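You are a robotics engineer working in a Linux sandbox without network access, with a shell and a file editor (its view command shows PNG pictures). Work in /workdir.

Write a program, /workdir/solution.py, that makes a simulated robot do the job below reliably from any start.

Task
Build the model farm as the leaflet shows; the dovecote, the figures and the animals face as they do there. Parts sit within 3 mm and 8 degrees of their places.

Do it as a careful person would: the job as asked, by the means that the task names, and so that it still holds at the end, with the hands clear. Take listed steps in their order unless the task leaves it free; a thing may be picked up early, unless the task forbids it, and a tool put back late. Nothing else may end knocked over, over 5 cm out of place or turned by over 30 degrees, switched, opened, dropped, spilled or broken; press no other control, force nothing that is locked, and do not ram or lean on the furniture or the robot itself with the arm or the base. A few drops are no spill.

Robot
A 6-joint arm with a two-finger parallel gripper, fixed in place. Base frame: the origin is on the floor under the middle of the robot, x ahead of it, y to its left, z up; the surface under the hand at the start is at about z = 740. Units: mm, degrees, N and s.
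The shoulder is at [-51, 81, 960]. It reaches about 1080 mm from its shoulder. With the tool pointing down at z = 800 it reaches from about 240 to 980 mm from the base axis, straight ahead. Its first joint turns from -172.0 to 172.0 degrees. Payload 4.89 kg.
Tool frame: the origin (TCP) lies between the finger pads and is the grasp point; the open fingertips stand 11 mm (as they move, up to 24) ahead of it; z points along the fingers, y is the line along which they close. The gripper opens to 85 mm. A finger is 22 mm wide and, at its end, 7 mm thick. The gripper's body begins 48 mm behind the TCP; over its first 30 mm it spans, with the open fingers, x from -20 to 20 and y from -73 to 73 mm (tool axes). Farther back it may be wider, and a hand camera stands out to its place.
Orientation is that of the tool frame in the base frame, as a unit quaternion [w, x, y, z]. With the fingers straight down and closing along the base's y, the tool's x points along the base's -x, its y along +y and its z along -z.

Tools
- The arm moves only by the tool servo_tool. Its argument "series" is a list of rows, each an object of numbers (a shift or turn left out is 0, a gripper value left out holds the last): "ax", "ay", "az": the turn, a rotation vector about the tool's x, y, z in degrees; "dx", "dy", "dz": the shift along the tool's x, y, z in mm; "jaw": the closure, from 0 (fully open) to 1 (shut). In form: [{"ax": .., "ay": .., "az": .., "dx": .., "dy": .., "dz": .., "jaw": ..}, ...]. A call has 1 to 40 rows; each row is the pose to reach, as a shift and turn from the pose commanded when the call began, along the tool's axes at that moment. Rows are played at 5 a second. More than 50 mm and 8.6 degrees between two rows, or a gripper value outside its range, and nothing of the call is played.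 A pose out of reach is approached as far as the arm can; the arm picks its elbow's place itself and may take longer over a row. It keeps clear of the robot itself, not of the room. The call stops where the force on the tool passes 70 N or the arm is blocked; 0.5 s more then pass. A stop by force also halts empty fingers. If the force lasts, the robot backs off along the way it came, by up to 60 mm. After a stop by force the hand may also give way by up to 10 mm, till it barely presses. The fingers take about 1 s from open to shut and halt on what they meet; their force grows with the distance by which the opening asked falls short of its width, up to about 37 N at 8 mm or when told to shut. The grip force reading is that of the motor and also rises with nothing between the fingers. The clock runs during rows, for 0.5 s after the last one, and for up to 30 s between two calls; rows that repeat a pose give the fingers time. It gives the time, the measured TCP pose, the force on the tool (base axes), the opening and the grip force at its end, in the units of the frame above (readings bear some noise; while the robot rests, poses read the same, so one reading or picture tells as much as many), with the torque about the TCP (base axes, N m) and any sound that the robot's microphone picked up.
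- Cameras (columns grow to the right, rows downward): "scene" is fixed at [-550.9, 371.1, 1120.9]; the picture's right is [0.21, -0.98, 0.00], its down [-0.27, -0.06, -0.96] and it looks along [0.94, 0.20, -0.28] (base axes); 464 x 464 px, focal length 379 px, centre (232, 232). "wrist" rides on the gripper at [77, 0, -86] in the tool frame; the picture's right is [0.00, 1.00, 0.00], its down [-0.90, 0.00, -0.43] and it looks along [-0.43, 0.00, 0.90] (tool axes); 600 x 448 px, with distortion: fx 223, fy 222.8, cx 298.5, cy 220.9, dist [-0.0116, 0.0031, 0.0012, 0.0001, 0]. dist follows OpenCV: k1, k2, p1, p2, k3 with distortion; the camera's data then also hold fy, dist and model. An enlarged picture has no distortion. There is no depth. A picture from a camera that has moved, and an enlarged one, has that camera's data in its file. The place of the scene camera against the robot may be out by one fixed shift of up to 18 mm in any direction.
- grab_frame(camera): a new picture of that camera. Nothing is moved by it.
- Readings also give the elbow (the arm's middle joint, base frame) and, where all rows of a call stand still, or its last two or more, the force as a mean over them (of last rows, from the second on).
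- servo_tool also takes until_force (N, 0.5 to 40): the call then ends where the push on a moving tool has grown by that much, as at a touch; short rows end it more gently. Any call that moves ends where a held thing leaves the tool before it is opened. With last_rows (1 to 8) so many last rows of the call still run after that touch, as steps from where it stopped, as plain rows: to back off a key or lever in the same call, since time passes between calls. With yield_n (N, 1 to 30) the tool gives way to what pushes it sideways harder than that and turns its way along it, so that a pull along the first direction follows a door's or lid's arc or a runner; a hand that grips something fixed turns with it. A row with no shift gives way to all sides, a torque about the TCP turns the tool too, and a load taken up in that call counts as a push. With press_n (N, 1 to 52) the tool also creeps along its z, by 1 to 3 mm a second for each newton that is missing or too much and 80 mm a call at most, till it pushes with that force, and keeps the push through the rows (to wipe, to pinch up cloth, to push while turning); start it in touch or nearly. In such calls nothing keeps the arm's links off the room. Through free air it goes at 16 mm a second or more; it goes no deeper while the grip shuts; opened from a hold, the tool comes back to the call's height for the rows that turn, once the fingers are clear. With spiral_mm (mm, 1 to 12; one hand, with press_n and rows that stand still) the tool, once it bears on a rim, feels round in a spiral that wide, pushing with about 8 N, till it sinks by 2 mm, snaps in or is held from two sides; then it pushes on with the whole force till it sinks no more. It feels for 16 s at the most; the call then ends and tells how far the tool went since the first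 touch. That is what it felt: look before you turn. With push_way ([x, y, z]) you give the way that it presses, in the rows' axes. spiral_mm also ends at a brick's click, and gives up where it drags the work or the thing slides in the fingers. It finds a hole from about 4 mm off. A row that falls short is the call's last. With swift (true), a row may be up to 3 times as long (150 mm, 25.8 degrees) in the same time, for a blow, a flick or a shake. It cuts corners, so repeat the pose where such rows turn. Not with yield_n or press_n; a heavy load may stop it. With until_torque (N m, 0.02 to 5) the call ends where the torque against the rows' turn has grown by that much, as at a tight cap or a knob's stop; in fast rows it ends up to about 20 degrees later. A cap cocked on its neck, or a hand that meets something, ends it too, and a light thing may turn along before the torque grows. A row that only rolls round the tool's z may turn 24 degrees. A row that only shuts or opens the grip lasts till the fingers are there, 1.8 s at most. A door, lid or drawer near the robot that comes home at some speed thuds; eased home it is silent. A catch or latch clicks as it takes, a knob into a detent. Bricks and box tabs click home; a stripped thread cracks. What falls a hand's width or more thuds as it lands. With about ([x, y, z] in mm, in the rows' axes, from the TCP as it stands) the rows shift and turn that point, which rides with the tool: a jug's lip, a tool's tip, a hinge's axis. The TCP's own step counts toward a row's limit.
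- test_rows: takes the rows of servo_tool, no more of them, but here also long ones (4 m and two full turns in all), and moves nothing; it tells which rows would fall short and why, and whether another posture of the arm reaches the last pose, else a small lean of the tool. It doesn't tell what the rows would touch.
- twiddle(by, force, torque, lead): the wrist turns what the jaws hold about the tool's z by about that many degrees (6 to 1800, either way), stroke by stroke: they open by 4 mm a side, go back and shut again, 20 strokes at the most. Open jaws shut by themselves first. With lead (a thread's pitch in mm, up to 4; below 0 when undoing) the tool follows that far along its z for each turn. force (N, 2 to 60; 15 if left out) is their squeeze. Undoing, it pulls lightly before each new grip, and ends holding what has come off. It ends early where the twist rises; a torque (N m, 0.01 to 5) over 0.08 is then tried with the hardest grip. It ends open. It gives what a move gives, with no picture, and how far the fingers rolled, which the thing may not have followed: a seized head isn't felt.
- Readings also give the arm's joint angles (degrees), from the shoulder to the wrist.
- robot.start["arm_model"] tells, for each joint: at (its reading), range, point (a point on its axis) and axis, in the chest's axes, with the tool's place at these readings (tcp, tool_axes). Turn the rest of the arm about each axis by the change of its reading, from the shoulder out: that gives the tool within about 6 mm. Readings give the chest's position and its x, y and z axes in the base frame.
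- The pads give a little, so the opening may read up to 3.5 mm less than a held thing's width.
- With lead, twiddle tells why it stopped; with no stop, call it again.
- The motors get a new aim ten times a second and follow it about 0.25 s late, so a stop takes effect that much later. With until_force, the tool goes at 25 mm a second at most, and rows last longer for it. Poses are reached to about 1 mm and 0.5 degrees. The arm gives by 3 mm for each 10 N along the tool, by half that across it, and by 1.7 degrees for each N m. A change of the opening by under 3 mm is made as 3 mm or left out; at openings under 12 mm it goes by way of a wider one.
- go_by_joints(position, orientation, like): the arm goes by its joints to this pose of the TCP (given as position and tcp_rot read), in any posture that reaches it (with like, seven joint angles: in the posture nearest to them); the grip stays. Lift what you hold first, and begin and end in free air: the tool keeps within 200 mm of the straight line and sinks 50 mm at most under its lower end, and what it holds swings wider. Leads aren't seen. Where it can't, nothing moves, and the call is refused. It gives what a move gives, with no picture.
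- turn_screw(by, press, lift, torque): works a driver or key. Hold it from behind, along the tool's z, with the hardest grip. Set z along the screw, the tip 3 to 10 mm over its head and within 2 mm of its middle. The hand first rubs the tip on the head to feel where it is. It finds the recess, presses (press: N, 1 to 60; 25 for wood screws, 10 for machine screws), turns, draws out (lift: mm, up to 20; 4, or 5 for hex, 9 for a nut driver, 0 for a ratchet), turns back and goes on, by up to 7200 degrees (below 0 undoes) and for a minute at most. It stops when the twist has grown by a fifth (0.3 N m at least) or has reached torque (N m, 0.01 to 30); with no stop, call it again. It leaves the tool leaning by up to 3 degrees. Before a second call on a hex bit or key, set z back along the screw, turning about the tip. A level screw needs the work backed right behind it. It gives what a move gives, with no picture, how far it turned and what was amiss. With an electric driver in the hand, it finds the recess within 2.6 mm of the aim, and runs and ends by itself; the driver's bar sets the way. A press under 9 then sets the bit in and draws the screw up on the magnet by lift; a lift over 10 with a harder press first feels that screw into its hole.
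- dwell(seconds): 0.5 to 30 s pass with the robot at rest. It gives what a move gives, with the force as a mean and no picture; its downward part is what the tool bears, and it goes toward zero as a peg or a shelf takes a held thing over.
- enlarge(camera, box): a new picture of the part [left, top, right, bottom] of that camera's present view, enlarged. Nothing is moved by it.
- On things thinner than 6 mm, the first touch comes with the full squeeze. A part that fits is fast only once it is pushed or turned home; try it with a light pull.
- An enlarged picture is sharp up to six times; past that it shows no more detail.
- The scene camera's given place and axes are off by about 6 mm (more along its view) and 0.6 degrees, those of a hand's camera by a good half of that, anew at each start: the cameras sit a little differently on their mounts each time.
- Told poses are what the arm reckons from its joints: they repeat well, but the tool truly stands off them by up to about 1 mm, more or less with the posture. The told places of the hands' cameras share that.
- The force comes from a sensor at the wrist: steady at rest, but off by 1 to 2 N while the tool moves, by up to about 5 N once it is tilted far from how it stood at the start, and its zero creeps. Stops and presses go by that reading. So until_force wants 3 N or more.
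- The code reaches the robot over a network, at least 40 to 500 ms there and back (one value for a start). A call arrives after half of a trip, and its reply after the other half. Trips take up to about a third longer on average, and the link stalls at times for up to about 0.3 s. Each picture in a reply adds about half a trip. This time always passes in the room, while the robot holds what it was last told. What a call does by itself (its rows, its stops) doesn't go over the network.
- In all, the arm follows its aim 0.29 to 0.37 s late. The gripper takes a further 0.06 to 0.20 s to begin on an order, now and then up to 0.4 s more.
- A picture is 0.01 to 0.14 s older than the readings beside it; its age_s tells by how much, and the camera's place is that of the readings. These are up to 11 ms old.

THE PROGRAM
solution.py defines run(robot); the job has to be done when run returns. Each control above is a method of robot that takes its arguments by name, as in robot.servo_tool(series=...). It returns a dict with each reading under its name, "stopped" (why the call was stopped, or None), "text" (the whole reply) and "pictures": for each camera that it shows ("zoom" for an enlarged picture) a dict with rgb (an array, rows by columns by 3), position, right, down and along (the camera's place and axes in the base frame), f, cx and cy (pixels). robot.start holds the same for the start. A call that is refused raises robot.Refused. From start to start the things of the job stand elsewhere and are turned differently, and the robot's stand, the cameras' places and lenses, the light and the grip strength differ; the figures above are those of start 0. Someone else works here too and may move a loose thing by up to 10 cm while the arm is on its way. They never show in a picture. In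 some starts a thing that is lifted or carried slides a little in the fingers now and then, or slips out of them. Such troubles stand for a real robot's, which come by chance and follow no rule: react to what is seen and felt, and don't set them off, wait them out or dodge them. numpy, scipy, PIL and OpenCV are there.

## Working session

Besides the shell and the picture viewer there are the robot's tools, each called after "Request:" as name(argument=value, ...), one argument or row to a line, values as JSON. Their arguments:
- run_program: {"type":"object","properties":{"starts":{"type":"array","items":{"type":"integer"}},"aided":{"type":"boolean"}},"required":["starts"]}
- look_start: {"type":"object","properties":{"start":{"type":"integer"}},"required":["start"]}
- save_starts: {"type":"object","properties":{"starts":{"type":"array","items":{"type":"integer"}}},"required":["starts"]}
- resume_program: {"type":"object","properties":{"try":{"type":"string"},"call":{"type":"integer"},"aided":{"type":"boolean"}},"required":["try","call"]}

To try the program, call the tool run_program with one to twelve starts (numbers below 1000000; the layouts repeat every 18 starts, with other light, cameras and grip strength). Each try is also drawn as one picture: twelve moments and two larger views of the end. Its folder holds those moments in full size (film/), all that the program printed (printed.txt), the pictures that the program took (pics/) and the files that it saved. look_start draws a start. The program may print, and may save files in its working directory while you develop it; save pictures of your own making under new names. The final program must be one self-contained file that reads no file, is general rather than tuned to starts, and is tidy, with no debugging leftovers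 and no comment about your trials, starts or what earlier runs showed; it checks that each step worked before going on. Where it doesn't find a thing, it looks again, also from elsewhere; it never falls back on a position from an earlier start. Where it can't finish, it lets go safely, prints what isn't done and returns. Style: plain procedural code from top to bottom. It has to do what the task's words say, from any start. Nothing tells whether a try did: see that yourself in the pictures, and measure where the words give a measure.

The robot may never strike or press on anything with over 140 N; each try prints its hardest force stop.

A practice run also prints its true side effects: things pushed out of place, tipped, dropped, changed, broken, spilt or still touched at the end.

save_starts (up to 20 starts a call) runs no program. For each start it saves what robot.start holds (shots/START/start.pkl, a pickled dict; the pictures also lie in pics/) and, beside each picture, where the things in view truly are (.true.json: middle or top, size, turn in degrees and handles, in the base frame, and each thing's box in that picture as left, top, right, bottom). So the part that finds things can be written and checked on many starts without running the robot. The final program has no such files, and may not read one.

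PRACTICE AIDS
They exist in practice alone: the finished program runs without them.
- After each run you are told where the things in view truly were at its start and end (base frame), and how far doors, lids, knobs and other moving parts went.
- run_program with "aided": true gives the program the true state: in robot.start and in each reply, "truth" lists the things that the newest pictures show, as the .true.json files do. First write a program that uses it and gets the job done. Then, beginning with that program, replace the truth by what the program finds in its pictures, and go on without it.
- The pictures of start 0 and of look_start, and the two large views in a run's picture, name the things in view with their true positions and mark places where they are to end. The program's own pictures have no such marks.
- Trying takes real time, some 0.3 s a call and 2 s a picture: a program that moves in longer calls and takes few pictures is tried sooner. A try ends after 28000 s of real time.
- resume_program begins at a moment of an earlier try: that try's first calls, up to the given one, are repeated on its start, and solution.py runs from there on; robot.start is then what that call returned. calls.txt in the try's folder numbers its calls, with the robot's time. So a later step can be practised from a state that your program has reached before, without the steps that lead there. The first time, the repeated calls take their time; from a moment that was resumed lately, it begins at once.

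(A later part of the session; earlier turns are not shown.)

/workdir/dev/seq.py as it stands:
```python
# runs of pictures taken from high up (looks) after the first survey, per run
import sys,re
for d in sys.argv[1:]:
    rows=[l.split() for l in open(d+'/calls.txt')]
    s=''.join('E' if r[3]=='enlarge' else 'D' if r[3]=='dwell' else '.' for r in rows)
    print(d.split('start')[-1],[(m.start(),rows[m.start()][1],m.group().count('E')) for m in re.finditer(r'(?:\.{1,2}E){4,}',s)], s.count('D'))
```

Request:
run_program(
  starts=[6300,6303,6306,6309,6312,6315],
)

```text
start 6300: the program ran to its end; ended at 1029 s after 436 calls; force stops 0; side effects: none; picture: runs/040_start6300/film.png
truly, at the start (base frame, mm): long barn wall middle [283.0, 757.0, 789.0], turned -45.0 degrees; short barn wall middle [44.0, 796.0, 746.0], turned -82.0 degrees; short barn wall middle [176.0, 934.0, 746.0], turned 124.0 degrees; barn post middle [198.0, 742.0, 788.0], turned -45.0 degrees; barn post middle [233.0, 707.0, 788.0], turned -45.0 degrees; clay donkey middle [242.0, 482.0, 780.0], turned 3.0 degrees; barn beam middle [208.0, 407.0, 755.0], turned -61.0 degrees; barn roof middle [120.0, 588.0, 779.0], turned -170.0 degrees; dovecote foot middle [622.0, 396.0, 782.0], turned -45.0 degrees; dovecote loft middle [456.0, 258.0, 777.0], turned -45.0 degrees; dovecote roof middle [513.0, 194.0, 775.0], turned -45.0 degrees; brass finial middle [424.0, 314.0, 773.0], turned -77.0 degrees; model cypress middle [742.0, 297.0, 807.0], turned -45.0 degrees; model cypress middle [693.0, 247.0, 807.0], turned -45.0 degrees; model well middle [679.0, 339.0, 768.0], turned -45.0 degrees; well canopy middle [603.0, 156.0, 777.0], turned -62.0 degrees
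truly, at the end (base frame, mm): long barn wall middle [417.0, 608.0, 799.0], turned -45.0 degrees; short barn wall middle [354.0, 628.0, 799.0], turned -45.0 degrees; short barn wall middle [437.0, 545.0, 799.0], turned -45.0 degrees; barn post middle [324.0, 598.0, 798.0], turned -135.0 degrees; barn post middle [407.0, 514.0, 798.0], turned -45.0 degrees; clay donkey middle [387.0, 574.0, 790.0], turned -45.0 degrees; barn beam middle [365.0, 557.0, 831.0], turned -45.0 degrees; barn roof middle [391.0, 583.0, 857.0], turned -45.0 degrees; dovecote foot middle [509.0, 480.0, 792.0], turned -45.0 degrees; dovecote loft middle [510.0, 480.0, 839.0], turned -45.0 degrees; dovecote roof middle [510.0, 480.0, 879.0], turned -135.0 degrees; brass finial middle [510.0, 480.0, 912.0], turned -90.0 degrees; model cypress middle [553.0, 451.0, 817.0], turned 45.0 degrees; model cypress middle [484.0, 530.0, 817.0], turned -134.0 degrees; model well middle [422.0, 437.0, 778.0], turned -45.0 degrees; well canopy middle [423.0, 437.0, 808.0], turned 135.0 degrees
The farm is built.

start 6303: the program ran to its end; ended at 1099 s after 481 calls; force stops 0; side effects: none; picture: runs/040_start6303/film.png
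truly, at the start (base frame, mm): long barn wall middle [318.0, 721.0, 789.0], turned -45.0 degrees; short barn wall middle [237.0, 803.0, 789.0], turned -45.0 degrees; short barn wall middle [141.0, 742.0, 789.0], turned 25.0 degrees; barn post middle [233.0, 707.0, 788.0], turned -45.0 degrees; barn post middle [269.0, 672.0, 788.0], turned -45.0 degrees; clay donkey middle [245.0, 534.0, 780.0], turned 55.0 degrees; barn beam middle [241.0, 360.0, 749.0], turned 133.0 degrees; barn roof middle [82.0, 635.0, 779.0], turned -17.0 degrees; dovecote foot middle [658.0, 361.0, 782.0], turned -45.0 degrees; dovecote loft middle [491.0, 223.0, 777.0], turned -45.0 degrees; dovecote roof middle [548.0, 159.0, 775.0], turned -45.0 degrees; brass finial middle [286.0, 446.0, 773.0], turned 47.0 degrees; model cypress middle [778.0, 262.0, 807.0], turned -45.0 degrees; model cypress middle [728.0, 212.0, 807.0], turned -45.0 degrees; model well middle [714.0, 304.0, 768.0], turned -45.0 degrees; well canopy middle [639.0, 66.0, 768.0], turned -141.0 degrees
truly, at the end (base frame, mm): short barn wall middle [472.0, 509.0, 799.0], turned 135.0 degrees; short barn wall middle [389.0, 592.0, 799.0], turned -45.0 degrees; barn post middle [359.0, 563.0, 798.0], turned 45.0 degrees; barn post middle [442.0, 480.0, 798.0], turned -45.0 degrees; clay donkey middle [422.0, 540.0, 790.0], turned -45.0 degrees; barn beam middle [401.0, 521.0, 831.0], turned 135.0 degrees; barn roof middle [428.0, 548.0, 857.0], turned 135.0 degrees; dovecote foot middle [544.0, 445.0, 792.0], turned -45.0 degrees; dovecote loft middle [544.0, 445.0, 839.0], turned -45.0 degrees; dovecote roof middle [544.0, 445.0, 879.0], turned -135.0 degrees; brass finial middle [544.0, 445.0, 912.0], turned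 -23.0 degrees; model cypress middle [589.0, 416.0, 817.0], turned 45.0 degrees; model cypress middle [518.0, 495.0, 817.0], turned -135.0 degrees; model well middle [457.0, 401.0, 778.0], turned -45.0 degrees; well canopy middle [458.0, 400.0, 808.0], turned 135.0 degrees; clay shepherd middle [325.0, 519.0, 796.0], turned -45.0 degrees
The farm is built.

start 6306: the program ran to its end; ended at 1106 s after 473 calls; force stops 0; side effects: none; picture: runs/040_start6306/film.png
truly, at the start (base frame, mm): long barn wall middle [389.0, 721.0, 789.0], turned -45.0 degrees; short barn wall middle [283.0, 824.0, 789.0], turned -51.0 degrees; short barn wall middle [255.0, 750.0, 789.0], turned -45.0 degrees; barn post middle [304.0, 707.0, 788.0], turned -45.0 degrees; barn post middle [339.0, 672.0, 788.0], turned -45.0 degrees; clay donkey middle [272.0, 497.0, 780.0], turned -125.0 degrees; barn beam middle [424.0, 310.0, 758.0], turned 112.0 degrees; barn roof middle [201.0, 621.0, 779.0], turned 73.0 degrees; dovecote foot middle [728.0, 361.0, 782.0], turned -45.0 degrees; dovecote loft middle [562.0, 223.0, 777.0], turned -45.0 degrees; dovecote roof middle [619.0, 159.0, 775.0], turned -45.0 degrees; brass finial middle [457.0, 366.0, 773.0], turned -147.0 degrees; model cypress middle [849.0, 262.0, 807.0], turned -45.0 degrees; model cypress middle [799.0, 212.0, 807.0], turned -45.0 degrees; model well middle [785.0, 304.0, 768.0], turned -45.0 degrees; well canopy middle [622.0, 56.0, 754.0], turned -151.0 degrees
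truly, at the end (base frame, mm): short barn wall middle [543.0, 509.0, 799.0], turned -45.0 degrees; short barn wall middle [459.0, 593.0, 799.0], turned -45.0 degrees; barn post middle [430.0, 562.0, 798.0], turned 45.0 degrees; barn post middle [513.0, 479.0, 798.0], turned -45.0 degrees; clay donkey middle [494.0, 539.0, 790.0], turned -45.0 degrees; barn beam middle [471.0, 520.0, 831.0], turned 135.0 degrees; barn roof middle [498.0, 548.0, 857.0], turned -45.0 degrees; dovecote foot middle [615.0, 445.0, 792.0], turned -45.0 degrees; dovecote loft middle [615.0, 445.0, 839.0], turned -45.0 degrees; dovecote roof middle [615.0, 445.0, 879.0], turned -45.0 degrees; brass finial middle [616.0, 446.0, 912.0], turned -107.0 degrees; model cypress middle [659.0, 415.0, 817.0], turned 45.0 degrees; model cypress middle [590.0, 495.0, 817.0], turned -134.0 degrees; model well middle [528.0, 401.0, 778.0], turned -45.0 degrees; well canopy middle [528.0, 402.0, 808.0], turned 135.0 degrees; clay shepherd middle [395.0, 519.0, 796.0], turned -45.0 degrees
The farm is built.

start 6309: the program ran to its end; ended at 1201 s after 503 calls; force stops 0; side effects: none; picture: runs/040_start6309/film.png
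truly, at the start (base frame, mm): long barn wall middle [353.0, 686.0, 789.0], turned -45.0 degrees; short barn wall middle [117.0, 725.0, 759.0], turned -131.0 degrees; short barn wall middle [192.0, 799.0, 746.0], turned 145.0 degrees; barn post middle [269.0, 672.0, 788.0], turned -45.0 degrees; barn post middle [304.0, 636.0, 788.0], turned -45.0 degrees; clay donkey middle [345.0, 596.0, 780.0], turned -45.0 degrees; barn beam middle [320.0, 286.0, 746.0], turned 133.0 degrees; barn roof middle [232.0, 557.0, 779.0], turned -78.0 degrees; dovecote foot middle [693.0, 325.0, 782.0], turned -45.0 degrees; dovecote loft middle [527.0, 187.0, 777.0], turned -45.0 degrees; dovecote roof middle [564.0, 104.0, 775.0], turned 18.0 degrees; brass finial middle [618.0, 320.0, 773.0], turned -24.0 degrees; model cypress middle [813.0, 226.0, 807.0], turned -45.0 degrees; model cypress middle [764.0, 177.0, 807.0], turned -45.0 degrees; model well middle [749.0, 269.0, 768.0], turned -45.0 degrees; well canopy middle [794.0, 98.0, 763.0], turned 78.0 degrees
truly, at the end (base frame, mm): long barn wall middle [488.0, 538.0, 799.0], turned -45.0 degrees; short barn wall middle [424.0, 558.0, 799.0], turned 135.0 degrees; short barn wall middle [508.0, 474.0, 799.0], turned 135.0 degrees; barn post middle [394.0, 528.0, 798.0], turned -135.0 degrees; barn post middle [478.0, 444.0, 798.0], turned -135.0 degrees; clay donkey middle [458.0, 504.0, 790.0], turned -45.0 degrees; barn beam middle [436.0, 485.0, 831.0], turned -45.0 degrees; barn roof middle [463.0, 513.0, 857.0], turned 135.0 degrees; dovecote foot middle [580.0, 410.0, 792.0], turned -44.0 degrees; dovecote loft middle [580.0, 410.0, 839.0], turned -45.0 degrees; dovecote roof middle [580.0, 410.0, 879.0],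 turned -45.0 degrees; brass finial middle [580.0, 410.0, 912.0], turned -55.0 degrees; model cypress middle [554.0, 460.0, 817.0], turned -134.0 degrees; model cypress middle [624.0, 380.0, 817.0], turned -135.0 degrees; model well middle [492.0, 366.0, 778.0], turned -45.0 degrees; well canopy middle [494.0, 368.0, 808.0], turned 135.0 degrees
The farm is built.

start 6312: the program ran to its end; ended at 1055 s after 407 calls; force stops 0; side effects: none; picture: runs/040_start6312/film.png
truly, at the start (base frame, mm): long barn wall middle [353.0, 757.0, 789.0], turned -45.0 degrees; short barn wall middle [272.0, 838.0, 789.0], turned -45.0 degrees; short barn wall middle [131.0, 733.0, 789.0], turned 174.0 degrees; barn post middle [269.0, 743.0, 788.0], turned -45.0 degrees; barn post middle [304.0, 707.0, 788.0], turned -45.0 degrees; clay donkey middle [289.0, 532.0, 780.0], turned 125.0 degrees; barn beam middle [315.0, 401.0, 758.0], turned -72.0 degrees; barn roof middle [163.0, 604.0, 779.0], turned 141.0 degrees; dovecote foot middle [693.0, 396.0, 782.0], turned -45.0 degrees; dovecote loft middle [527.0, 258.0, 777.0], turned -45.0 degrees; dovecote roof middle [583.0, 195.0, 775.0], turned -45.0 degrees; brass finial middle [474.0, 295.0, 773.0], turned 3.0 degrees; model cypress middle [813.0, 297.0, 807.0], turned -45.0 degrees; model cypress middle [764.0, 248.0, 807.0], turned -45.0 degrees; model well middle [749.0, 340.0, 768.0], turned -45.0 degrees; well canopy middle [655.0, 76.0, 763.0], turned 43.0 degrees
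truly, at the end (base frame, mm): long barn wall middle [488.0, 608.0, 799.0], turned -45.0 degrees; short barn wall middle [508.0, 544.0, 799.0], turned 135.0 degrees; short barn wall middle [424.0, 628.0, 799.0], turned 135.0 degrees; barn post middle [477.0, 515.0, 798.0], turned -45.0 degrees; barn post middle [394.0, 598.0, 798.0], turned 45.0 degrees; clay donkey middle [458.0, 575.0, 790.0], turned -45.0 degrees; barn beam middle [436.0, 557.0, 831.0], turned 135.0 degrees; barn roof middle [462.0, 583.0, 857.0], turned -45.0 degrees; dovecote foot middle [579.0, 481.0, 792.0], turned -45.0 degrees; dovecote loft middle [579.0, 481.0, 839.0], turned -45.0 degrees; dovecote roof middle [579.0, 481.0, 879.0], turned -45.0 degrees; brass finial middle [579.0, 480.0, 912.0], turned 18.0 degrees; model cypress middle [624.0, 451.0, 817.0], turned 45.0 degrees; model cypress middle [554.0, 531.0, 817.0], turned -135.0 degrees; model well middle [492.0, 436.0, 778.0], turned -45.0 degrees; well canopy middle [492.0, 435.0, 808.0], turned 135.0 degrees
The farm is built.

start 6315: the program ran to its end; ended at 1000 s after 422 calls; force stops 0; side effects: none; picture: runs/040_start6315/film.png
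truly, at the start (base frame, mm): long barn wall middle [354.0, 686.0, 789.0], turned -45.0 degrees; short barn wall middle [272.0, 767.0, 789.0], turned -45.0 degrees; short barn wall middle [209.0, 652.0, 789.0], turned 31.0 degrees; barn post middle [269.0, 672.0, 788.0], turned -45.0 degrees; barn post middle [304.0, 636.0, 788.0], turned -45.0 degrees; clay donkey middle [345.0, 596.0, 780.0], turned -45.0 degrees; barn beam middle [253.0, 494.0, 758.0], turned 44.0 degrees; barn roof middle [140.0, 569.0, 779.0], turned 56.0 degrees; dovecote foot middle [693.0, 325.0, 782.0], turned -45.0 degrees; dovecote loft middle [527.0, 187.0, 777.0], turned -45.0 degrees; dovecote roof middle [583.0, 124.0, 775.0], turned -45.0 degrees; brass finial middle [412.0, 211.0, 761.0], turned -139.0 degrees; model cypress middle [813.0, 226.0, 807.0], turned -45.0 degrees; model cypress middle [764.0, 177.0, 807.0], turned -45.0 degrees; model well middle [750.0, 269.0, 768.0], turned -45.0 degrees; well canopy middle [762.0, 111.0, 768.0], turned 34.0 degrees
truly, at the end (base frame, mm): short barn wall middle [424.0, 558.0, 799.0], turned 135.0 degrees; short barn wall middle [508.0, 474.0, 799.0], turned -45.0 degrees; barn post middle [478.0, 445.0, 798.0], turned 45.0 degrees; barn post middle [394.0, 528.0, 798.0], turned -135.0 degrees; clay donkey middle [458.0, 505.0, 790.0], turned -45.0 degrees; barn beam middle [435.0, 486.0, 831.0], turned 135.0 degrees; barn roof middle [463.0, 512.0, 857.0], turned 135.0 degrees; dovecote foot middle [579.0, 410.0, 792.0], turned -45.0 degrees; dovecote loft middle [579.0, 410.0, 839.0], turned -45.0 degrees; dovecote roof middle [579.0, 410.0, 879.0], turned -135.0 degrees; brass finial middle [579.0, 410.0, 912.0], turned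 127.0 degrees; model cypress middle [554.0, 459.0, 817.0], turned -45.0 degrees; model cypress middle [624.0, 380.0, 817.0], turned -135.0 degrees; model well middle [493.0, 366.0, 778.0], turned -45.0 degrees; well canopy middle [493.0, 366.0, 808.0], turned 135.0 degrees; clay shepherd middle [360.0, 484.0, 796.0], turned -45.0 degrees
The farm is built.
```

```bash
cd /workdir/dev; cat ends.py; python ends.py m1.png ../runs/040_*; python seq.py ../runs/040_*; ls ../runs/040_start6300 ../runs/040_start6300/film
```

```text
# last front view of each run, turned upright and cropped to the plate
import sys,glob,json,numpy as np,cv2
from PIL import Image
out=[]
for d in sys.argv[2:]:
    f=sorted(glob.glob(d+'/pics/*_zoom.png'),key=lambda s:int(s.split('/')[-1].split('_')[0]))[-1]
    im=np.array(Image.open(f).convert('RGB')); j=json.load(open(f[:-4]+'.json'))
    r,dn=np.array(j['right']),np.array(j['down'])
    ang=np.degrees(np.arctan2(r[2],-dn[2])); u=np.array([1,-1,0]); ang=np.degrees(np.arctan2(dn@u,r@u))
    h,w=im.shape[:2]; s=900/w
    M=cv2.getRotationMatrix2D((w/2,h/2),ang,s); M[:,2]+=(360-w/2,235-h/2)
    o=cv2.warpAffine(im,M,(720,420),flags=cv2.INTER_CUBIC)
    cv2.putText(o,d.split('start')[-1],(5,25),0,.9,(255,255,0),2); out.append(o); print(f,im.shape)
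while len(out)%2: out.append(0*out[0])
Image.fromarray(np.vstack([np.hstack(out[i:i+2]) for i in range(0,len(out),2)])).save(sys.argv[1])
../runs/040_start6300/pics/487_zoom.png (447, 600, 3)
../runs/040_start6303/pics/535_zoom.png (447, 600, 3)
../runs/040_start6306/pics/528_zoom.png (447, 600, 3)
../runs/040_start6309/pics/558_zoom.png (447, 600, 3)
../runs/040_start6312/pics/458_zoom.png (447, 600, 3)
../runs/040_start6315/pics/473_zoom.png (447, 600, 3)
6300 [(4, '12.8', 34), (95, '207.8', 7), (425, '1013.5', 5)] 0
6303 [(4, '12.0', 42), (229, '524.6', 9), (470, '1083.6', 5)] 0
6306 [(4, '12.7', 34), (230, '533.1', 9), (269, '618.1', 10), (422, '1002.4', 7), (462, '1090.5', 5)] 0
6309 [(4, '13.1', 42), (110, '241.1', 9), (207, '483.4', 5), (492, '1184.7', 5)] 0
6312 [(4, '13.5', 34), (371, '976.2', 7), (396, '1037.2', 5)] 0
6315 [(4, '11.8', 38), (411, '984.6', 5)] 0
../runs/040_start6300:
calls.txt
film
film.png
pics
printed.txt
solution.py

../runs/040_start6300/film:
00_0s.png
01_40s.png
02_63s.png
03_131s.png
04_173s.png
05_244s.png
06_311s.png
07_440s.png
08_543s.png
09_751s.png
10_883s.png
11_1029s.png
```

View /workdir/dev/m1.png

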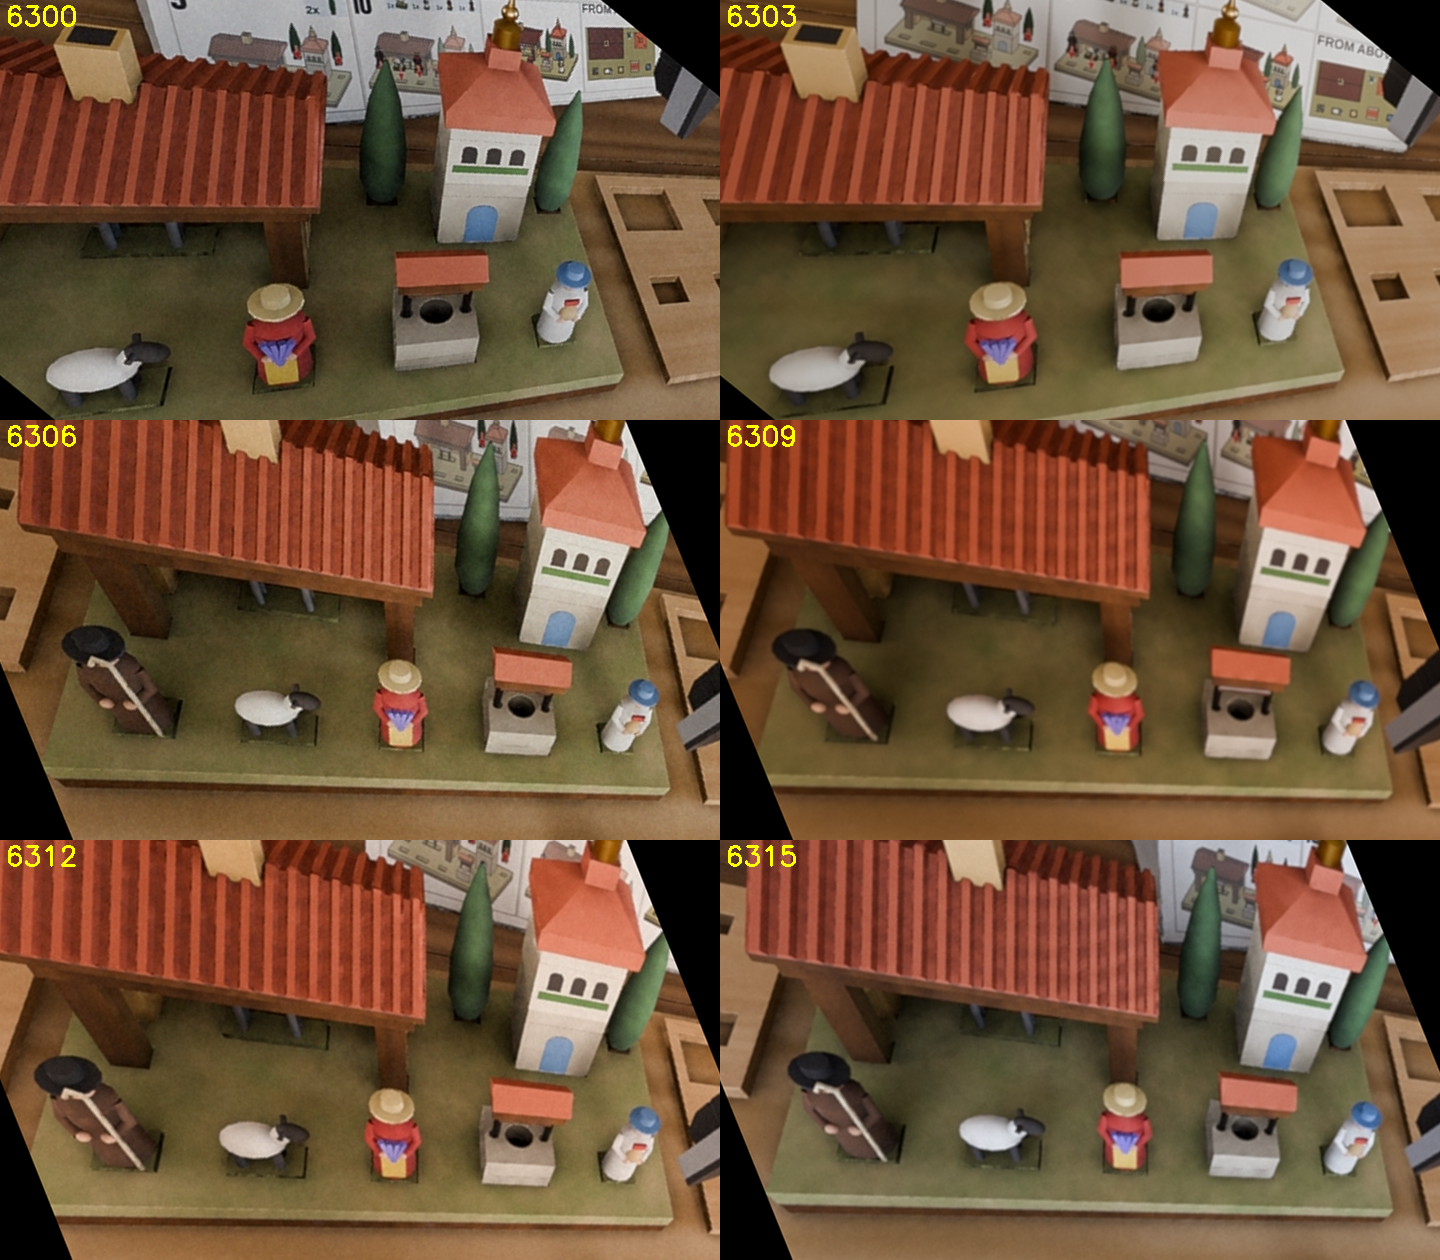

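```bash
cd /workdir/dev; cat around.py; cat seq.py; head -c 600 ../runs/040_start6309/calls.txt; echo; awk 'NR>=255 && NR<=345' ../runs/040_start6309/calls.txt | cut -c1-110 | awk '{printf "%s | ", $0} END {print ""}' | cut -c1-6000
```

```text
# pictures around a call: around.py OUT RUN:CALL ...
import sys,glob,numpy as np,cv2
from PIL import Image
out=[]
for a in sys.argv[2:]:
    d,c=a.split(':'); d=glob.glob('../runs/*start'+d)[-1]
    rows=[l.split() for l in open(d+'/calls.txt')]
    k=sum(r[3]=='enlarge' for r in rows[:int(c)])
    fs=sorted(glob.glob(d+'/pics/*_zoom.png'),key=lambda s:int(s.split('/')[-1].split('_')[0]))
    es=[r for r in rows if r[3]=='enlarge']
    for i in range(k-1,k+9):
        o=cv2.resize(np.array(Image.open(fs[min(i,len(fs)-1)]).convert('RGB')),(320,240),interpolation=cv2.INTER_AREA)
        cv2.putText(o,d[-4:]+' c'+es[min(i,len(es)-1)][0],(5,18),0,.55,(255,255,0),2); out.append(o)
Image.fromarray(np.vstack([np.hstack(out[i:i+5]) for i in range(0,len(out),5)])).save(sys.argv[1])
# runs of pictures taken from high up (looks) after the first survey, per run
import sys,re
for d in sys.argv[1:]:
    rows=[l.split() for l in open(d+'/calls.txt')]
    s=''.join('E' if r[3]=='enlarge' else 'D' if r[3]=='dwell' else '.' for r in rows)
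    print(d.split('start')[-1],[(m.start(),rows[m.start()][1],m.group().count('E')) for m in re.finditer(r'(?:\.{1,2}E){4,}',s)], s.count('D'))
1 5.8 s servo_tool
2 8.8 s servo_tool
3 8.9 s enlarge
4 10.0 s enlarge
5 13.1 s servo_tool
6 13.2 s enlarge
7 16.8 s servo_tool
8 16.9 s enlarge
9 20.8 s servo_tool
10 20.9 s enlarge
11 23.6 s servo_tool
12 23.7 s enlarge
13 27.6 s servo_tool
14 27.7 s enlarge
15 31.6 s servo_tool
16 31.7 s enlarge
17 34.0 s servo_tool
18 34.1 s enlarge
19 36.8 s servo_tool
20 36.9 s enlarge
21 39.2 s servo_tool
22 39.3 s enlarge
23 42.0 s servo_tool
24 42.1 s enlarge
25 44.4 s servo_tool
26 44.5 s enlarge
27 47.2 s servo_tool
28 47.3 s enlarge
29 49.6 s servo_tool
30 49.8 s enlarge
31 53.3 s servo_tool
32 53.
255 605.5 s servo_tool | 256 605.6 s enlarge | 257 606.9 s servo_tool | 258 612.2 s servo_tool | 259 613.8 s servo_tool | 260 616.2 s servo_tool | 261 616.3 s enlarge | 262 623.8 s servo_tool | 263 623.9 s enlarge | 264 627.2 s servo_tool | 265 629.4 s servo_tool | 266 631.4 s servo_tool | 267 633.5 s servo_tool | 268 636.9 s servo_tool | 269 637.0 s enlarge | 270 640.3 s servo_tool | 271 640.4 s enlarge | 272 641.7 s servo_tool | 273 647.3 s servo_tool | 274 648.9 s servo_tool | 275 651.4 s servo_tool | 276 651.5 s enlarge | 277 659.2 s servo_tool | 278 659.4 s enlarge | 279 662.5 s servo_tool | 280 665.3 s servo_tool | 281 667.1 s servo_tool | 282 669.2 s servo_tool | 283 676.0 s servo_tool | 284 676.1 s enlarge | 285 678.4 s servo_tool | 286 682.3 s servo_tool | 287 684.1 s servo_tool | 288 686.6 s servo_tool | 289 694.7 s servo_tool | 290 694.8 s enlarge | 291 698.0 s servo_tool | 292 700.0 s servo_tool | 293 702.0 s servo_tool | 294 704.0 s servo_tool | 295 711.6 s servo_tool | 296 711.7 s enlarge | 297 714.4 s servo_tool | 298 714.5 s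 enlarge | 299 715.8 s servo_tool | 300 722.4 s servo_tool | 301 724.0 s servo_tool | 302 726.6 s servo_tool | 303 726.7 s enlarge | 304 733.6 s servo_tool | 305 733.7 s enlarge | 306 736.8 s servo_tool | 307 738.9 s servo_tool | 308 740.6 s servo_tool | 309 742.5 s servo_tool | 310 745.1 s servo_tool | 311 745.2 s enlarge | 312 746.9 s servo_tool | 313 747.0 s enlarge | 314 750.1 s servo_tool | 315 752.3 s servo_tool | 316 754.1 s servo_tool | 317 755.9 s servo_tool | 318 758.5 s servo_tool | 319 758.6 s enlarge | 320 760.3 s servo_tool | 321 760.4 s enlarge | 322 763.5 s servo_tool | 323 765.5 s servo_tool | 324 767.5 s servo_tool | 325 769.3 s servo_tool | 326 771.9 s servo_tool | 327 772.1 s enlarge | 328 773.7 s servo_tool | 329 773.9 s enlarge | 330 776.9 s servo_tool | 331 779.1 s servo_tool | 332 781.1 s servo_tool | 333 782.9 s servo_tool | 334 785.4 s servo_tool | 335 785.5 s enlarge | 336 787.1 s servo_tool | 337 787.2 s enlarge | 338 790.3 s servo_tool | 339 792.5 s servo_tool | 340 794.5 s servo_tool | 341 796.3 s servo_tool | 342 798.8 s servo_tool | 343 798.9 s enlarge | 344 804.2 s servo_tool | 345 804.3 s enlarge | 
```

View /workdir/runs/040_start6300/film.png

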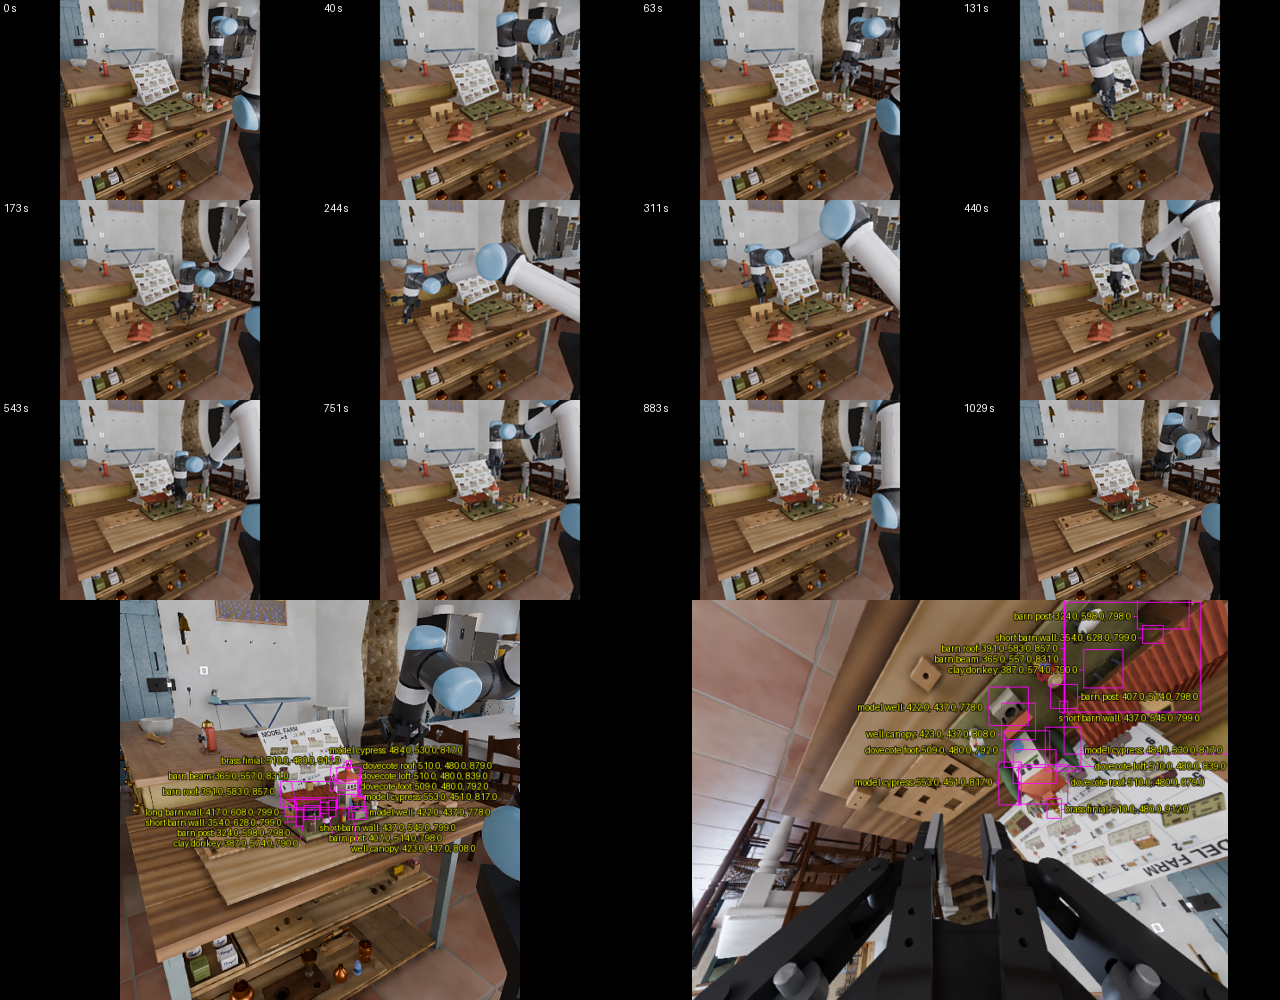

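```bash
cd /workdir/dev; cat x_cyp.py; cat build.py; cat src/f_plate.py | sed -n 1,175p; sed -n '/^def finger_tip/,/^def /p' src/*.py; sed -n '/^def hand/,/^def /p' src/*.py
```

```text
def run(robot):
    job = begin(robot); calibrate(job)
    f = open("probe.txt", "w")
    for p in job.parts:
        if p.kind.build not in (cypress, sheep, hen_keeper, well): p.pose = pose((0, 700 , -300))
    views = []
    for az in (-150, -30, 90): views += look(job, np.array([350, 0, 30.]), (110, 110, 40), az, 35, 330)
    find_parts(job, views, ((250, 420), (-120, 120)))
    part = min([p for p in job.parts if p.kind.build is cypress], key=lambda p: p.pose[1, 3])
    print(part.pose, file=f)
    for z in (98, 90, 82, 74, 68, 62, 56, 50, 44, 36):
        tools = np.array([part.pose @ pose(z * Z) @ turn(Z, yaw) @ turn(X, 180) @ pose(-finger_tip(22) * Z) for yaw in range(15, 360, 30)])
        map_heights(job, part)
        if z == 98:
            deep = raised(tools, 36 - z); k = room_cost(job, deep, np.full(12, 24), {16: 0})[0].argmin()
            map_heights(job); travel(job, clear_of_all(job, raised(tools[k], 30), 40), 40)
        there = go(job, tools[k], stride=4, until_force=5)
        set_jaw(job, 0); g = job.gap; F = job.force
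        picture_of(job, part.kind, part.pose, 10)
        print("tip z", z, (job.tool @ pose(finger_tip(g) * Z))[2, 3] - part.pose[2, 3], there, "width", g, F, file=f, flush=True)
        set_jaw(job, 40)
    go(job, raised(job.tool, 120), stride=10)
import glob,sys,re
final='final' in sys.argv
extra=[a for a in sys.argv[1:] if a.endswith('.py')]
t=''.join(open(f).read() for f in sorted(glob.glob('/workdir/dev/src/[a-z]_*.py')))
if final: t=''.join(l for l in t.splitlines(True) if '# DEV' not in l)
else: t+='\n\n'+open('/workdir/dev/dtrace.py').read()+''.join('\n\n'+open(e).read() for e in extra)
open('/workdir/solution.py','w').write(t); compile(t,'s','exec'); print(len(t.splitlines()),'lines')


# ------------------------------------------------------------------------------------------------------------- plate

def match_pattern(image, pattern, x, y, yaws):
    """Where a square pattern fits best into an image whose pixels lie at x and y: a merit and the pose."""
    best, middle = (-np.inf, np.eye(4)), len(pattern) // 2
    pattern = np.float32(pattern / np.abs(pattern).sum())
    for yaw in yaws:
        turned = cv2.warpAffine(pattern, cv2.getRotationMatrix2D((middle, middle), -yaw, 1), pattern.shape)
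        _, merit, _, (i, j) = cv2.minMaxLoc(cv2.filter2D(image, -1, turned, borderType=cv2.BORDER_CONSTANT))
        if merit > best[0]:
            best = merit, pose((x[j, i], y[j, i], 0)) @ turn(Z, yaw)
    return best


def match_plate(view, level):
    """Looks for the plate in a view whose frame has the board at this level. Gives a merit and the plate's pose."""
    cell, count = 3, 400
    ray = apply(view.pose, (*(view.size / 2 - view.centre) / view.f, 1)) - view.eye
    middle = view.eye + ray * np.clip((level + PLATE_TOP - view.eye[2]) / min(ray[2], -1e-3), 0, 1200)
    x, y = np.meshgrid(*[(np.arange(count) - count / 2) * cell + m for m in middle[:2]])
    pixels = project(view, np.dstack([x, y, 0 * x + level + PLATE_TOP]))
    red, green, blue = np.log(sample(view.rgb, pixels).astype(np.float32) + 8).transpose(2, 0, 1)
    seen = in_frame(view, pixels).astype(np.float32)
    olive = green - red + .3 * np.clip(green - blue, 0, .5) - .3 * np.clip(4.2 - green, 0, 1)
    usual = cv2.blur(olive * seen, (151, 151)) / (cv2.blur(seen, (151, 151)) + 1e-3)
    olive = np.clip((olive - usual - .07) / .06, -1, 1) * seen
    u, v = np.meshgrid(*[(np.arange(141) - 70) * cell] * 2)
    pattern = np.where((abs(u) < 155) & (abs(v) < 90), 1, -.5 * ((abs(u) < 175) & (abs(v) < 110)))
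    for sx, sy, length, width in SOCKETS:
        pattern[(abs(u - sx) < length / 2) & (abs(v - sy) < width / 2)] = -2
    merit, T = match_pattern(olive, pattern, x, y, range(0, 360, 3))
    return merit, raised(T, level)


def set_leaflet(job, T, width):
    """Maps the ground with the leaflet at this pose. Its pictures, above where parts may lie, are to be ignored."""
    job.ground = raise_heights(np.full(MAP_SIZE, TABLE, np.float32), job.furniture, np.eye(4))
    raise_heights(job.ground, solid(leaflet(width)), T)
    job.leaflet = solid(leaflet(width)), T @ pose((0, 33, 80)), 0


def find_leaflet(views):
    """Looks for the leaflet's white lower edge on the table. Gives the pose of its middle, or None."""
    x, y = np.meshgrid(np.arange(-200, 520, 2.), np.arange(60, 360, 2.))
    total, seen = 0, 0
    for view in views:
        pixels = project(view, np.dstack([x, y, 0 * x + TABLE]))
        shown = in_frame(view, pixels) & (view.eye[1] < 100)
        total, seen = total + shown * np.log(sample(view.rgb, pixels)[..., 2] + 8.), seen + shown
    white = total / np.maximum(seen, 1)
    white = np.float32((white - np.median(white[seen > 0])) * (seen > 0))
    u, v = np.meshgrid(*[np.arange(-230, 231, 2)] * 2)
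    merit, T = match_pattern(white, np.where((abs(u) < 211) & (v > 0), 1, -1) * (abs(v) < 10), x, y, range(-30, 31))
    trace(None, "leaflet", merit, T[:2, 3], turn_vector(T)[2])  # DEV
    return raised(T, TABLE) if merit > .3 else None


def close_in(job):
    """Leaves the leaflet only the room that it does take, since a part may have fallen in front of it."""
    if job.stand is not None:
        set_leaflet(job, job.stand, 460)


def set_farm(job, farm):
    job.farm = farm
    job.aim = job.tool = inverse(farm) @ job.told


def find_plate(job):
    """Finds the plate roughly: by the start's pictures first, then by searching round the robot from high up."""
    level = TABLE_HEIGHT - TABLE
    guesses = [match_plate(place_view(make_view(picture), job.farm, job.mount), level)
               for picture in job.robot.start["pictures"].values()]
    spots = [T[:3, 3] for _, T in sorted(guesses, key=lambda guess: -guess[0])] + [job.tool[:3, 3]]
    spots += [apply(turn(Z, a), 620 * X) for a in (0, 35, 70, -35, -70)]
    for spot in spots[:1] + spots:
        over = pose((*spot[:2], level + 350), job.tool[:3, :3])
        if leeway(job, over) < 0 or not go(job, raised(job.tool, over[2, 3] - job.tool[2, 3])) or not go(job, over):
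            continue
        view = snap(job, cube((*spot[:2], level), (230, 230, 0)))
        merit, T = match_plate(view, level)
        trace(job, "plate", merit, [g[0] for g in guesses])  # DEV
        if merit > .45:
            set_farm(job, T)
            return place_view(view, job.farm, job.mount)
    return None


def socket_rims(view):
    """Points on the near rims of the sockets that the view shows, and the ways from them into the green."""
    points, normals = [], []
    for x, y, *size in SOCKETS:
        for normal, share in itertools.product((X, -X, Y, -Y), np.linspace(-.33, .33, 5)):
            points.append((x, y, PLATE_TOP) + (normal / 2 + np.cross(Z, normal) * share) * (*size, 0))
            normals.append(normal)
    points, normals = np.array(points), np.array(normals)
    keep = (((view.eye - points) * normals).sum(1) > 0) & in_sight(view, points, view.hand)
    return points[keep], normals[keep]


def stripe_borders():
    """Points round the light stripes on the open fingers, in the tool's frame, and the ways from them into these."""
    top, rows = finger_tip(85) - 37.1, []
    for side in (-1, 1):
        rows += [(11, side * 44.17, z, 0, side, 0) for z in np.linspace(top + 2, top + 29, 60)]
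        rows += [(11, side * 49.23, z, 0, -side, 0) for z in np.linspace(top + 2, top + 15, 40)]
        rows += [(11, side * y, top, 0, 0, 1) for y in np.linspace(45.2, 48.2, 50)]
    return np.hsplit(np.array(rows), 2)


def bright_edges(view, points, normals, reach):
    """Looks near the points for where it gets brighter along the normals. Gives the points and normals for which it
    does, and the pixels."""
    if not len(points):
        return points, normals, points[:, :2]
    steps = np.arange(-reach - 1.5, reach + 1.5, .04)
    pixels = project(view, points[:, None] + normals[:, None] * steps[:, None])
    slope = ndimage.gaussian_filter1d(sample(view.light, pixels)[..., 1], 10, order=1, mode="nearest")
    best = np.arange(len(points)), (slope * (np.abs(steps) < reach)).argmax(1)
    keep = (slope[best] > .0006) & (np.abs(steps[best[1]]) < reach - .05)
    return points[keep], normals[keep], pixels[best][keep]


def edge_misses(view, points, normals, pixels, facing):
    """How far the edges seen lie from the points, measured in the faces that bear them."""
    rays = np.c_[(pixels - view.centre) / view.f, np.ones(len(pixels))] @ view.pose[:3, :3].T
    lengths = (points - view.eye) @ facing / (rays @ facing)
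    return ((view.eye + rays * lengths[:, None] - points) * normals).sum(1)


def solve_mount(job, views, fingers):
    """Solves for the plate's pose and the hand camera's true place. Tells whether all the edges agree."""
    rough, guess = job.farm, np.zeros(13)

    def misses(x):
        rows = [edge_misses(place_view(view, rough @ nudge(x), x[6:]), *edges, Z) for view, edges in zip(views, rims)]
        return np.concatenate(rows + [edge_misses(place_view(fingers, fingers.tool, x[6:]), *stripes, X),
                                      x[6:] / (40, 40, 60, 4, 4, 4, 3)])

    for reach, close in ((9, 0), (8, 0), (5, 0), (3, 0), (1.5, 2.5), (1.2, 1.5), (1, 1)):
        rims = [bright_edges(place_view(view, rough @ nudge(guess), guess[6:]), *socket_rims(view), reach)
                for view in views]
        stripes = bright_edges(place_view(fingers, fingers.tool, guess[6:]), *stripe_borders(), close)
        fit = least_squares(misses, guess, loss="cauchy", f_scale=max(reach, close) / 4)
        guess = fit.x
    set_farm(job, rough @ nudge(guess[:6] * (1, 1, 1, 0, 0, 1)))
    job.mount = guess[6:]
    for view in views:
        place_view(view, job.farm, job.mount)
    trace(job, "calibrated", guess, len(fit.fun), len(stripes[0]), np.median(np.abs(fit.fun)))  # DEV
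    return sum(len(edges[0]) for edges in rims) > 250 and np.median(np.abs(fit.fun)) < .3


def plate_views(job):
    """Pictures of the plate from five sides."""
    map_heights(job)
    return [view for azimuth, slant, side in ((-135, 35, 180), (-90, 40, -90), (-45, 35, 0), (45, 25, 60), (0, 0, -60))
            for view in look(job, PLATE_TOP * Z, (150, 85, 0), azimuth, slant, 290, side)]


def calibrate(job):
    """Pictures the plate from several sides, and the fingers; from that, sets up the farm's frame, the camera and
    the colours. Tells whether it worked."""
    first = find_plate(job)
    if first is None:
        return False
    fingers = snap(job, apply(job.tool, cube((0, 0, finger_tip(85) - 19), (13, 54, 23))))
    for earlier in ([first], [], []):
        views = earlier + plate_views(job)
        if solve_mount(job, views, fingers):
            job.colours = colour_table(views)
            return True
    return False
def finger_tip(gap):
    """How far the fingertips stand ahead of the TCP."""
    return np.sqrt(57.5 ** 2 - (gap / 2 - 5.7) ** 2) - 33.2


@functools.cache
def hand(gap):
def hand(gap):
    """The hand in the tool's frame, opened by gap. cloud samples all of it; front is what its camera can see of it."""
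    h, t = gap / 2, finger_tip(gap)
    elbow = 62 + gap * .14
    sides = [(11, [(h, t), (h + 7.3, t), (h, t - 38), (h + 7.3, t - 38)]),
             (12, [(h + 7, t - 7), (h + 13, t - 7), (h + 32, t - 46), (h + 32, t - 56), (h + 1, t - 50),
                   (h + 1, t - 38)]),
             (19.5, [(h + 1, t - 39), (h + 14, t - 39), (h + 14, t - 48), (h + 1, t - 50), (7, -75), (20, -80)]),
             (14, [(h + 20, t - 46), (h + 32, t - 46), (elbow, -62), (elbow, -100), (20, -100)])]
    pieces = [prism(BLACK, depth, np.multiply(profile, (side, 1))) for depth, profile in sides for side in (-1, 1)]
    pieces += [prism(BLACK, 20, [(-16, -48), (16, -48), (42, -78), (-42, -78)]), lathe(BLACK, [(38, -78), (40, -190)]),
               box(BLACK, (35, 28, 52), (-37.5, 0, -112)), box(BLACK, (42, 14, 33), (55, 0, -125)),
               hull(BLACK, [(x, y, z) for y in (-14, 14) for x, z in ((64, -76), (87, -62), (98, -88), (73, -106))])]
    shape = solid(pieces)
    shape.front = solid(pieces[:10])
    edges = bare_samples(shape, [edge_samples(h, 4) for h in shape.hulls])
    faces = bare_samples(shape, [face_samples(h, 30) for h in shape.hulls])
    points = np.vstack([edges[:, 1:4], faces[faces[:, 6] > -.7, 1:4]])
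    coarse = np.where(points[:, 2:] > t - 25, points // 4, points // 9 + 100)
    points = np.vstack([shape.every, points[np.unique(coarse, axis=0, return_index=True)[1]]])
    shape.cloud = np.vstack([points[points[:, 2] > -130], lathe(BLACK, [(45, z) for z in (-145, -165, -190)])[1],
                             lathe(BLACK, [(r, z) for r in (70, 110, 150) for z in (-195, -290)], sides=12)[1]])
    return shape


# ------------------------------------------------------------------------------------------------------------- kinds

# For each shape: how many turns about its upright axis look alike, how deep it goes into its place, and the slots
# that the trays have for it.
KINDS = {long_wall: (2, 10, [(-275, 80)]), short_wall: (2, 10, [(-389.5, 80), (-389.5, 5)]),
         post: (4, 10, [(-325, 10), (-275, 10)]), donkey: (1, 10, [(-220, 10)]), beam: (2, 10, []),
         barn_roof: (2, 7, []), well: (2, 10, [(300, 65)]), dovecote_foot: (1, 10, [(220, 65)]), canopy: (2, 14, []),
         dovecote_loft: (1, 8, []), dovecote_roof: (4, 8, []), finial: (8, 12, []),
         cypress: (4, 10, [(375, 80), (375, 10)]), sheep: (1, 10, [(325, -70)]), shepherd: (1, 10, [(210, -20)]),
         flower_seller: (1, 10, [(265, -20)]), hen_keeper: (1, 10, [(320, -10)])}

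# The leaflet's steps in their order: the shape, its place and the shapes that it is lined up with, if not the plate.
STEPS = [(short_wall, (-134, 39, 10), []), (short_wall, (-16, 39, 10), []), (long_wall, (-75, 70, 10), []),
         (post, (-134, -3, 10), []), (post, (-16, -3, 10), []), (donkey, (-75, 25, 10), []),
         (beam, (-75, -3, 73), [post]), (barn_roof, (-75, 35, 78), []),
         (well, (50, -48, 10), []), (dovecote_foot, (80, 45, 10), []),
         (canopy, (50, -48, 28), [well]), (dovecote_loft, (80, 45, 62), [dovecote_foot]),
         (dovecote_roof, (80, 45, 104), [dovecote_loft]), (finial, (80, 45, 139), [dovecote_roof]),
         (cypress, (27, 62, 10), []), (cypress, (132, 55, 10), []), (sheep, (-73, -60, 10), []),
         (shepherd, (-127, -58, 10), []), (flower_seller, (-15, -58, 10), []), (hen_keeper, (115, -52, 10), [])]

SIGHTS = unit([p for p in itertools.product(range(-2, 3), repeat=3) if 2 in np.abs(p)])
SPOTS = 200


def resting_faces(shape, centre, tipping):
```

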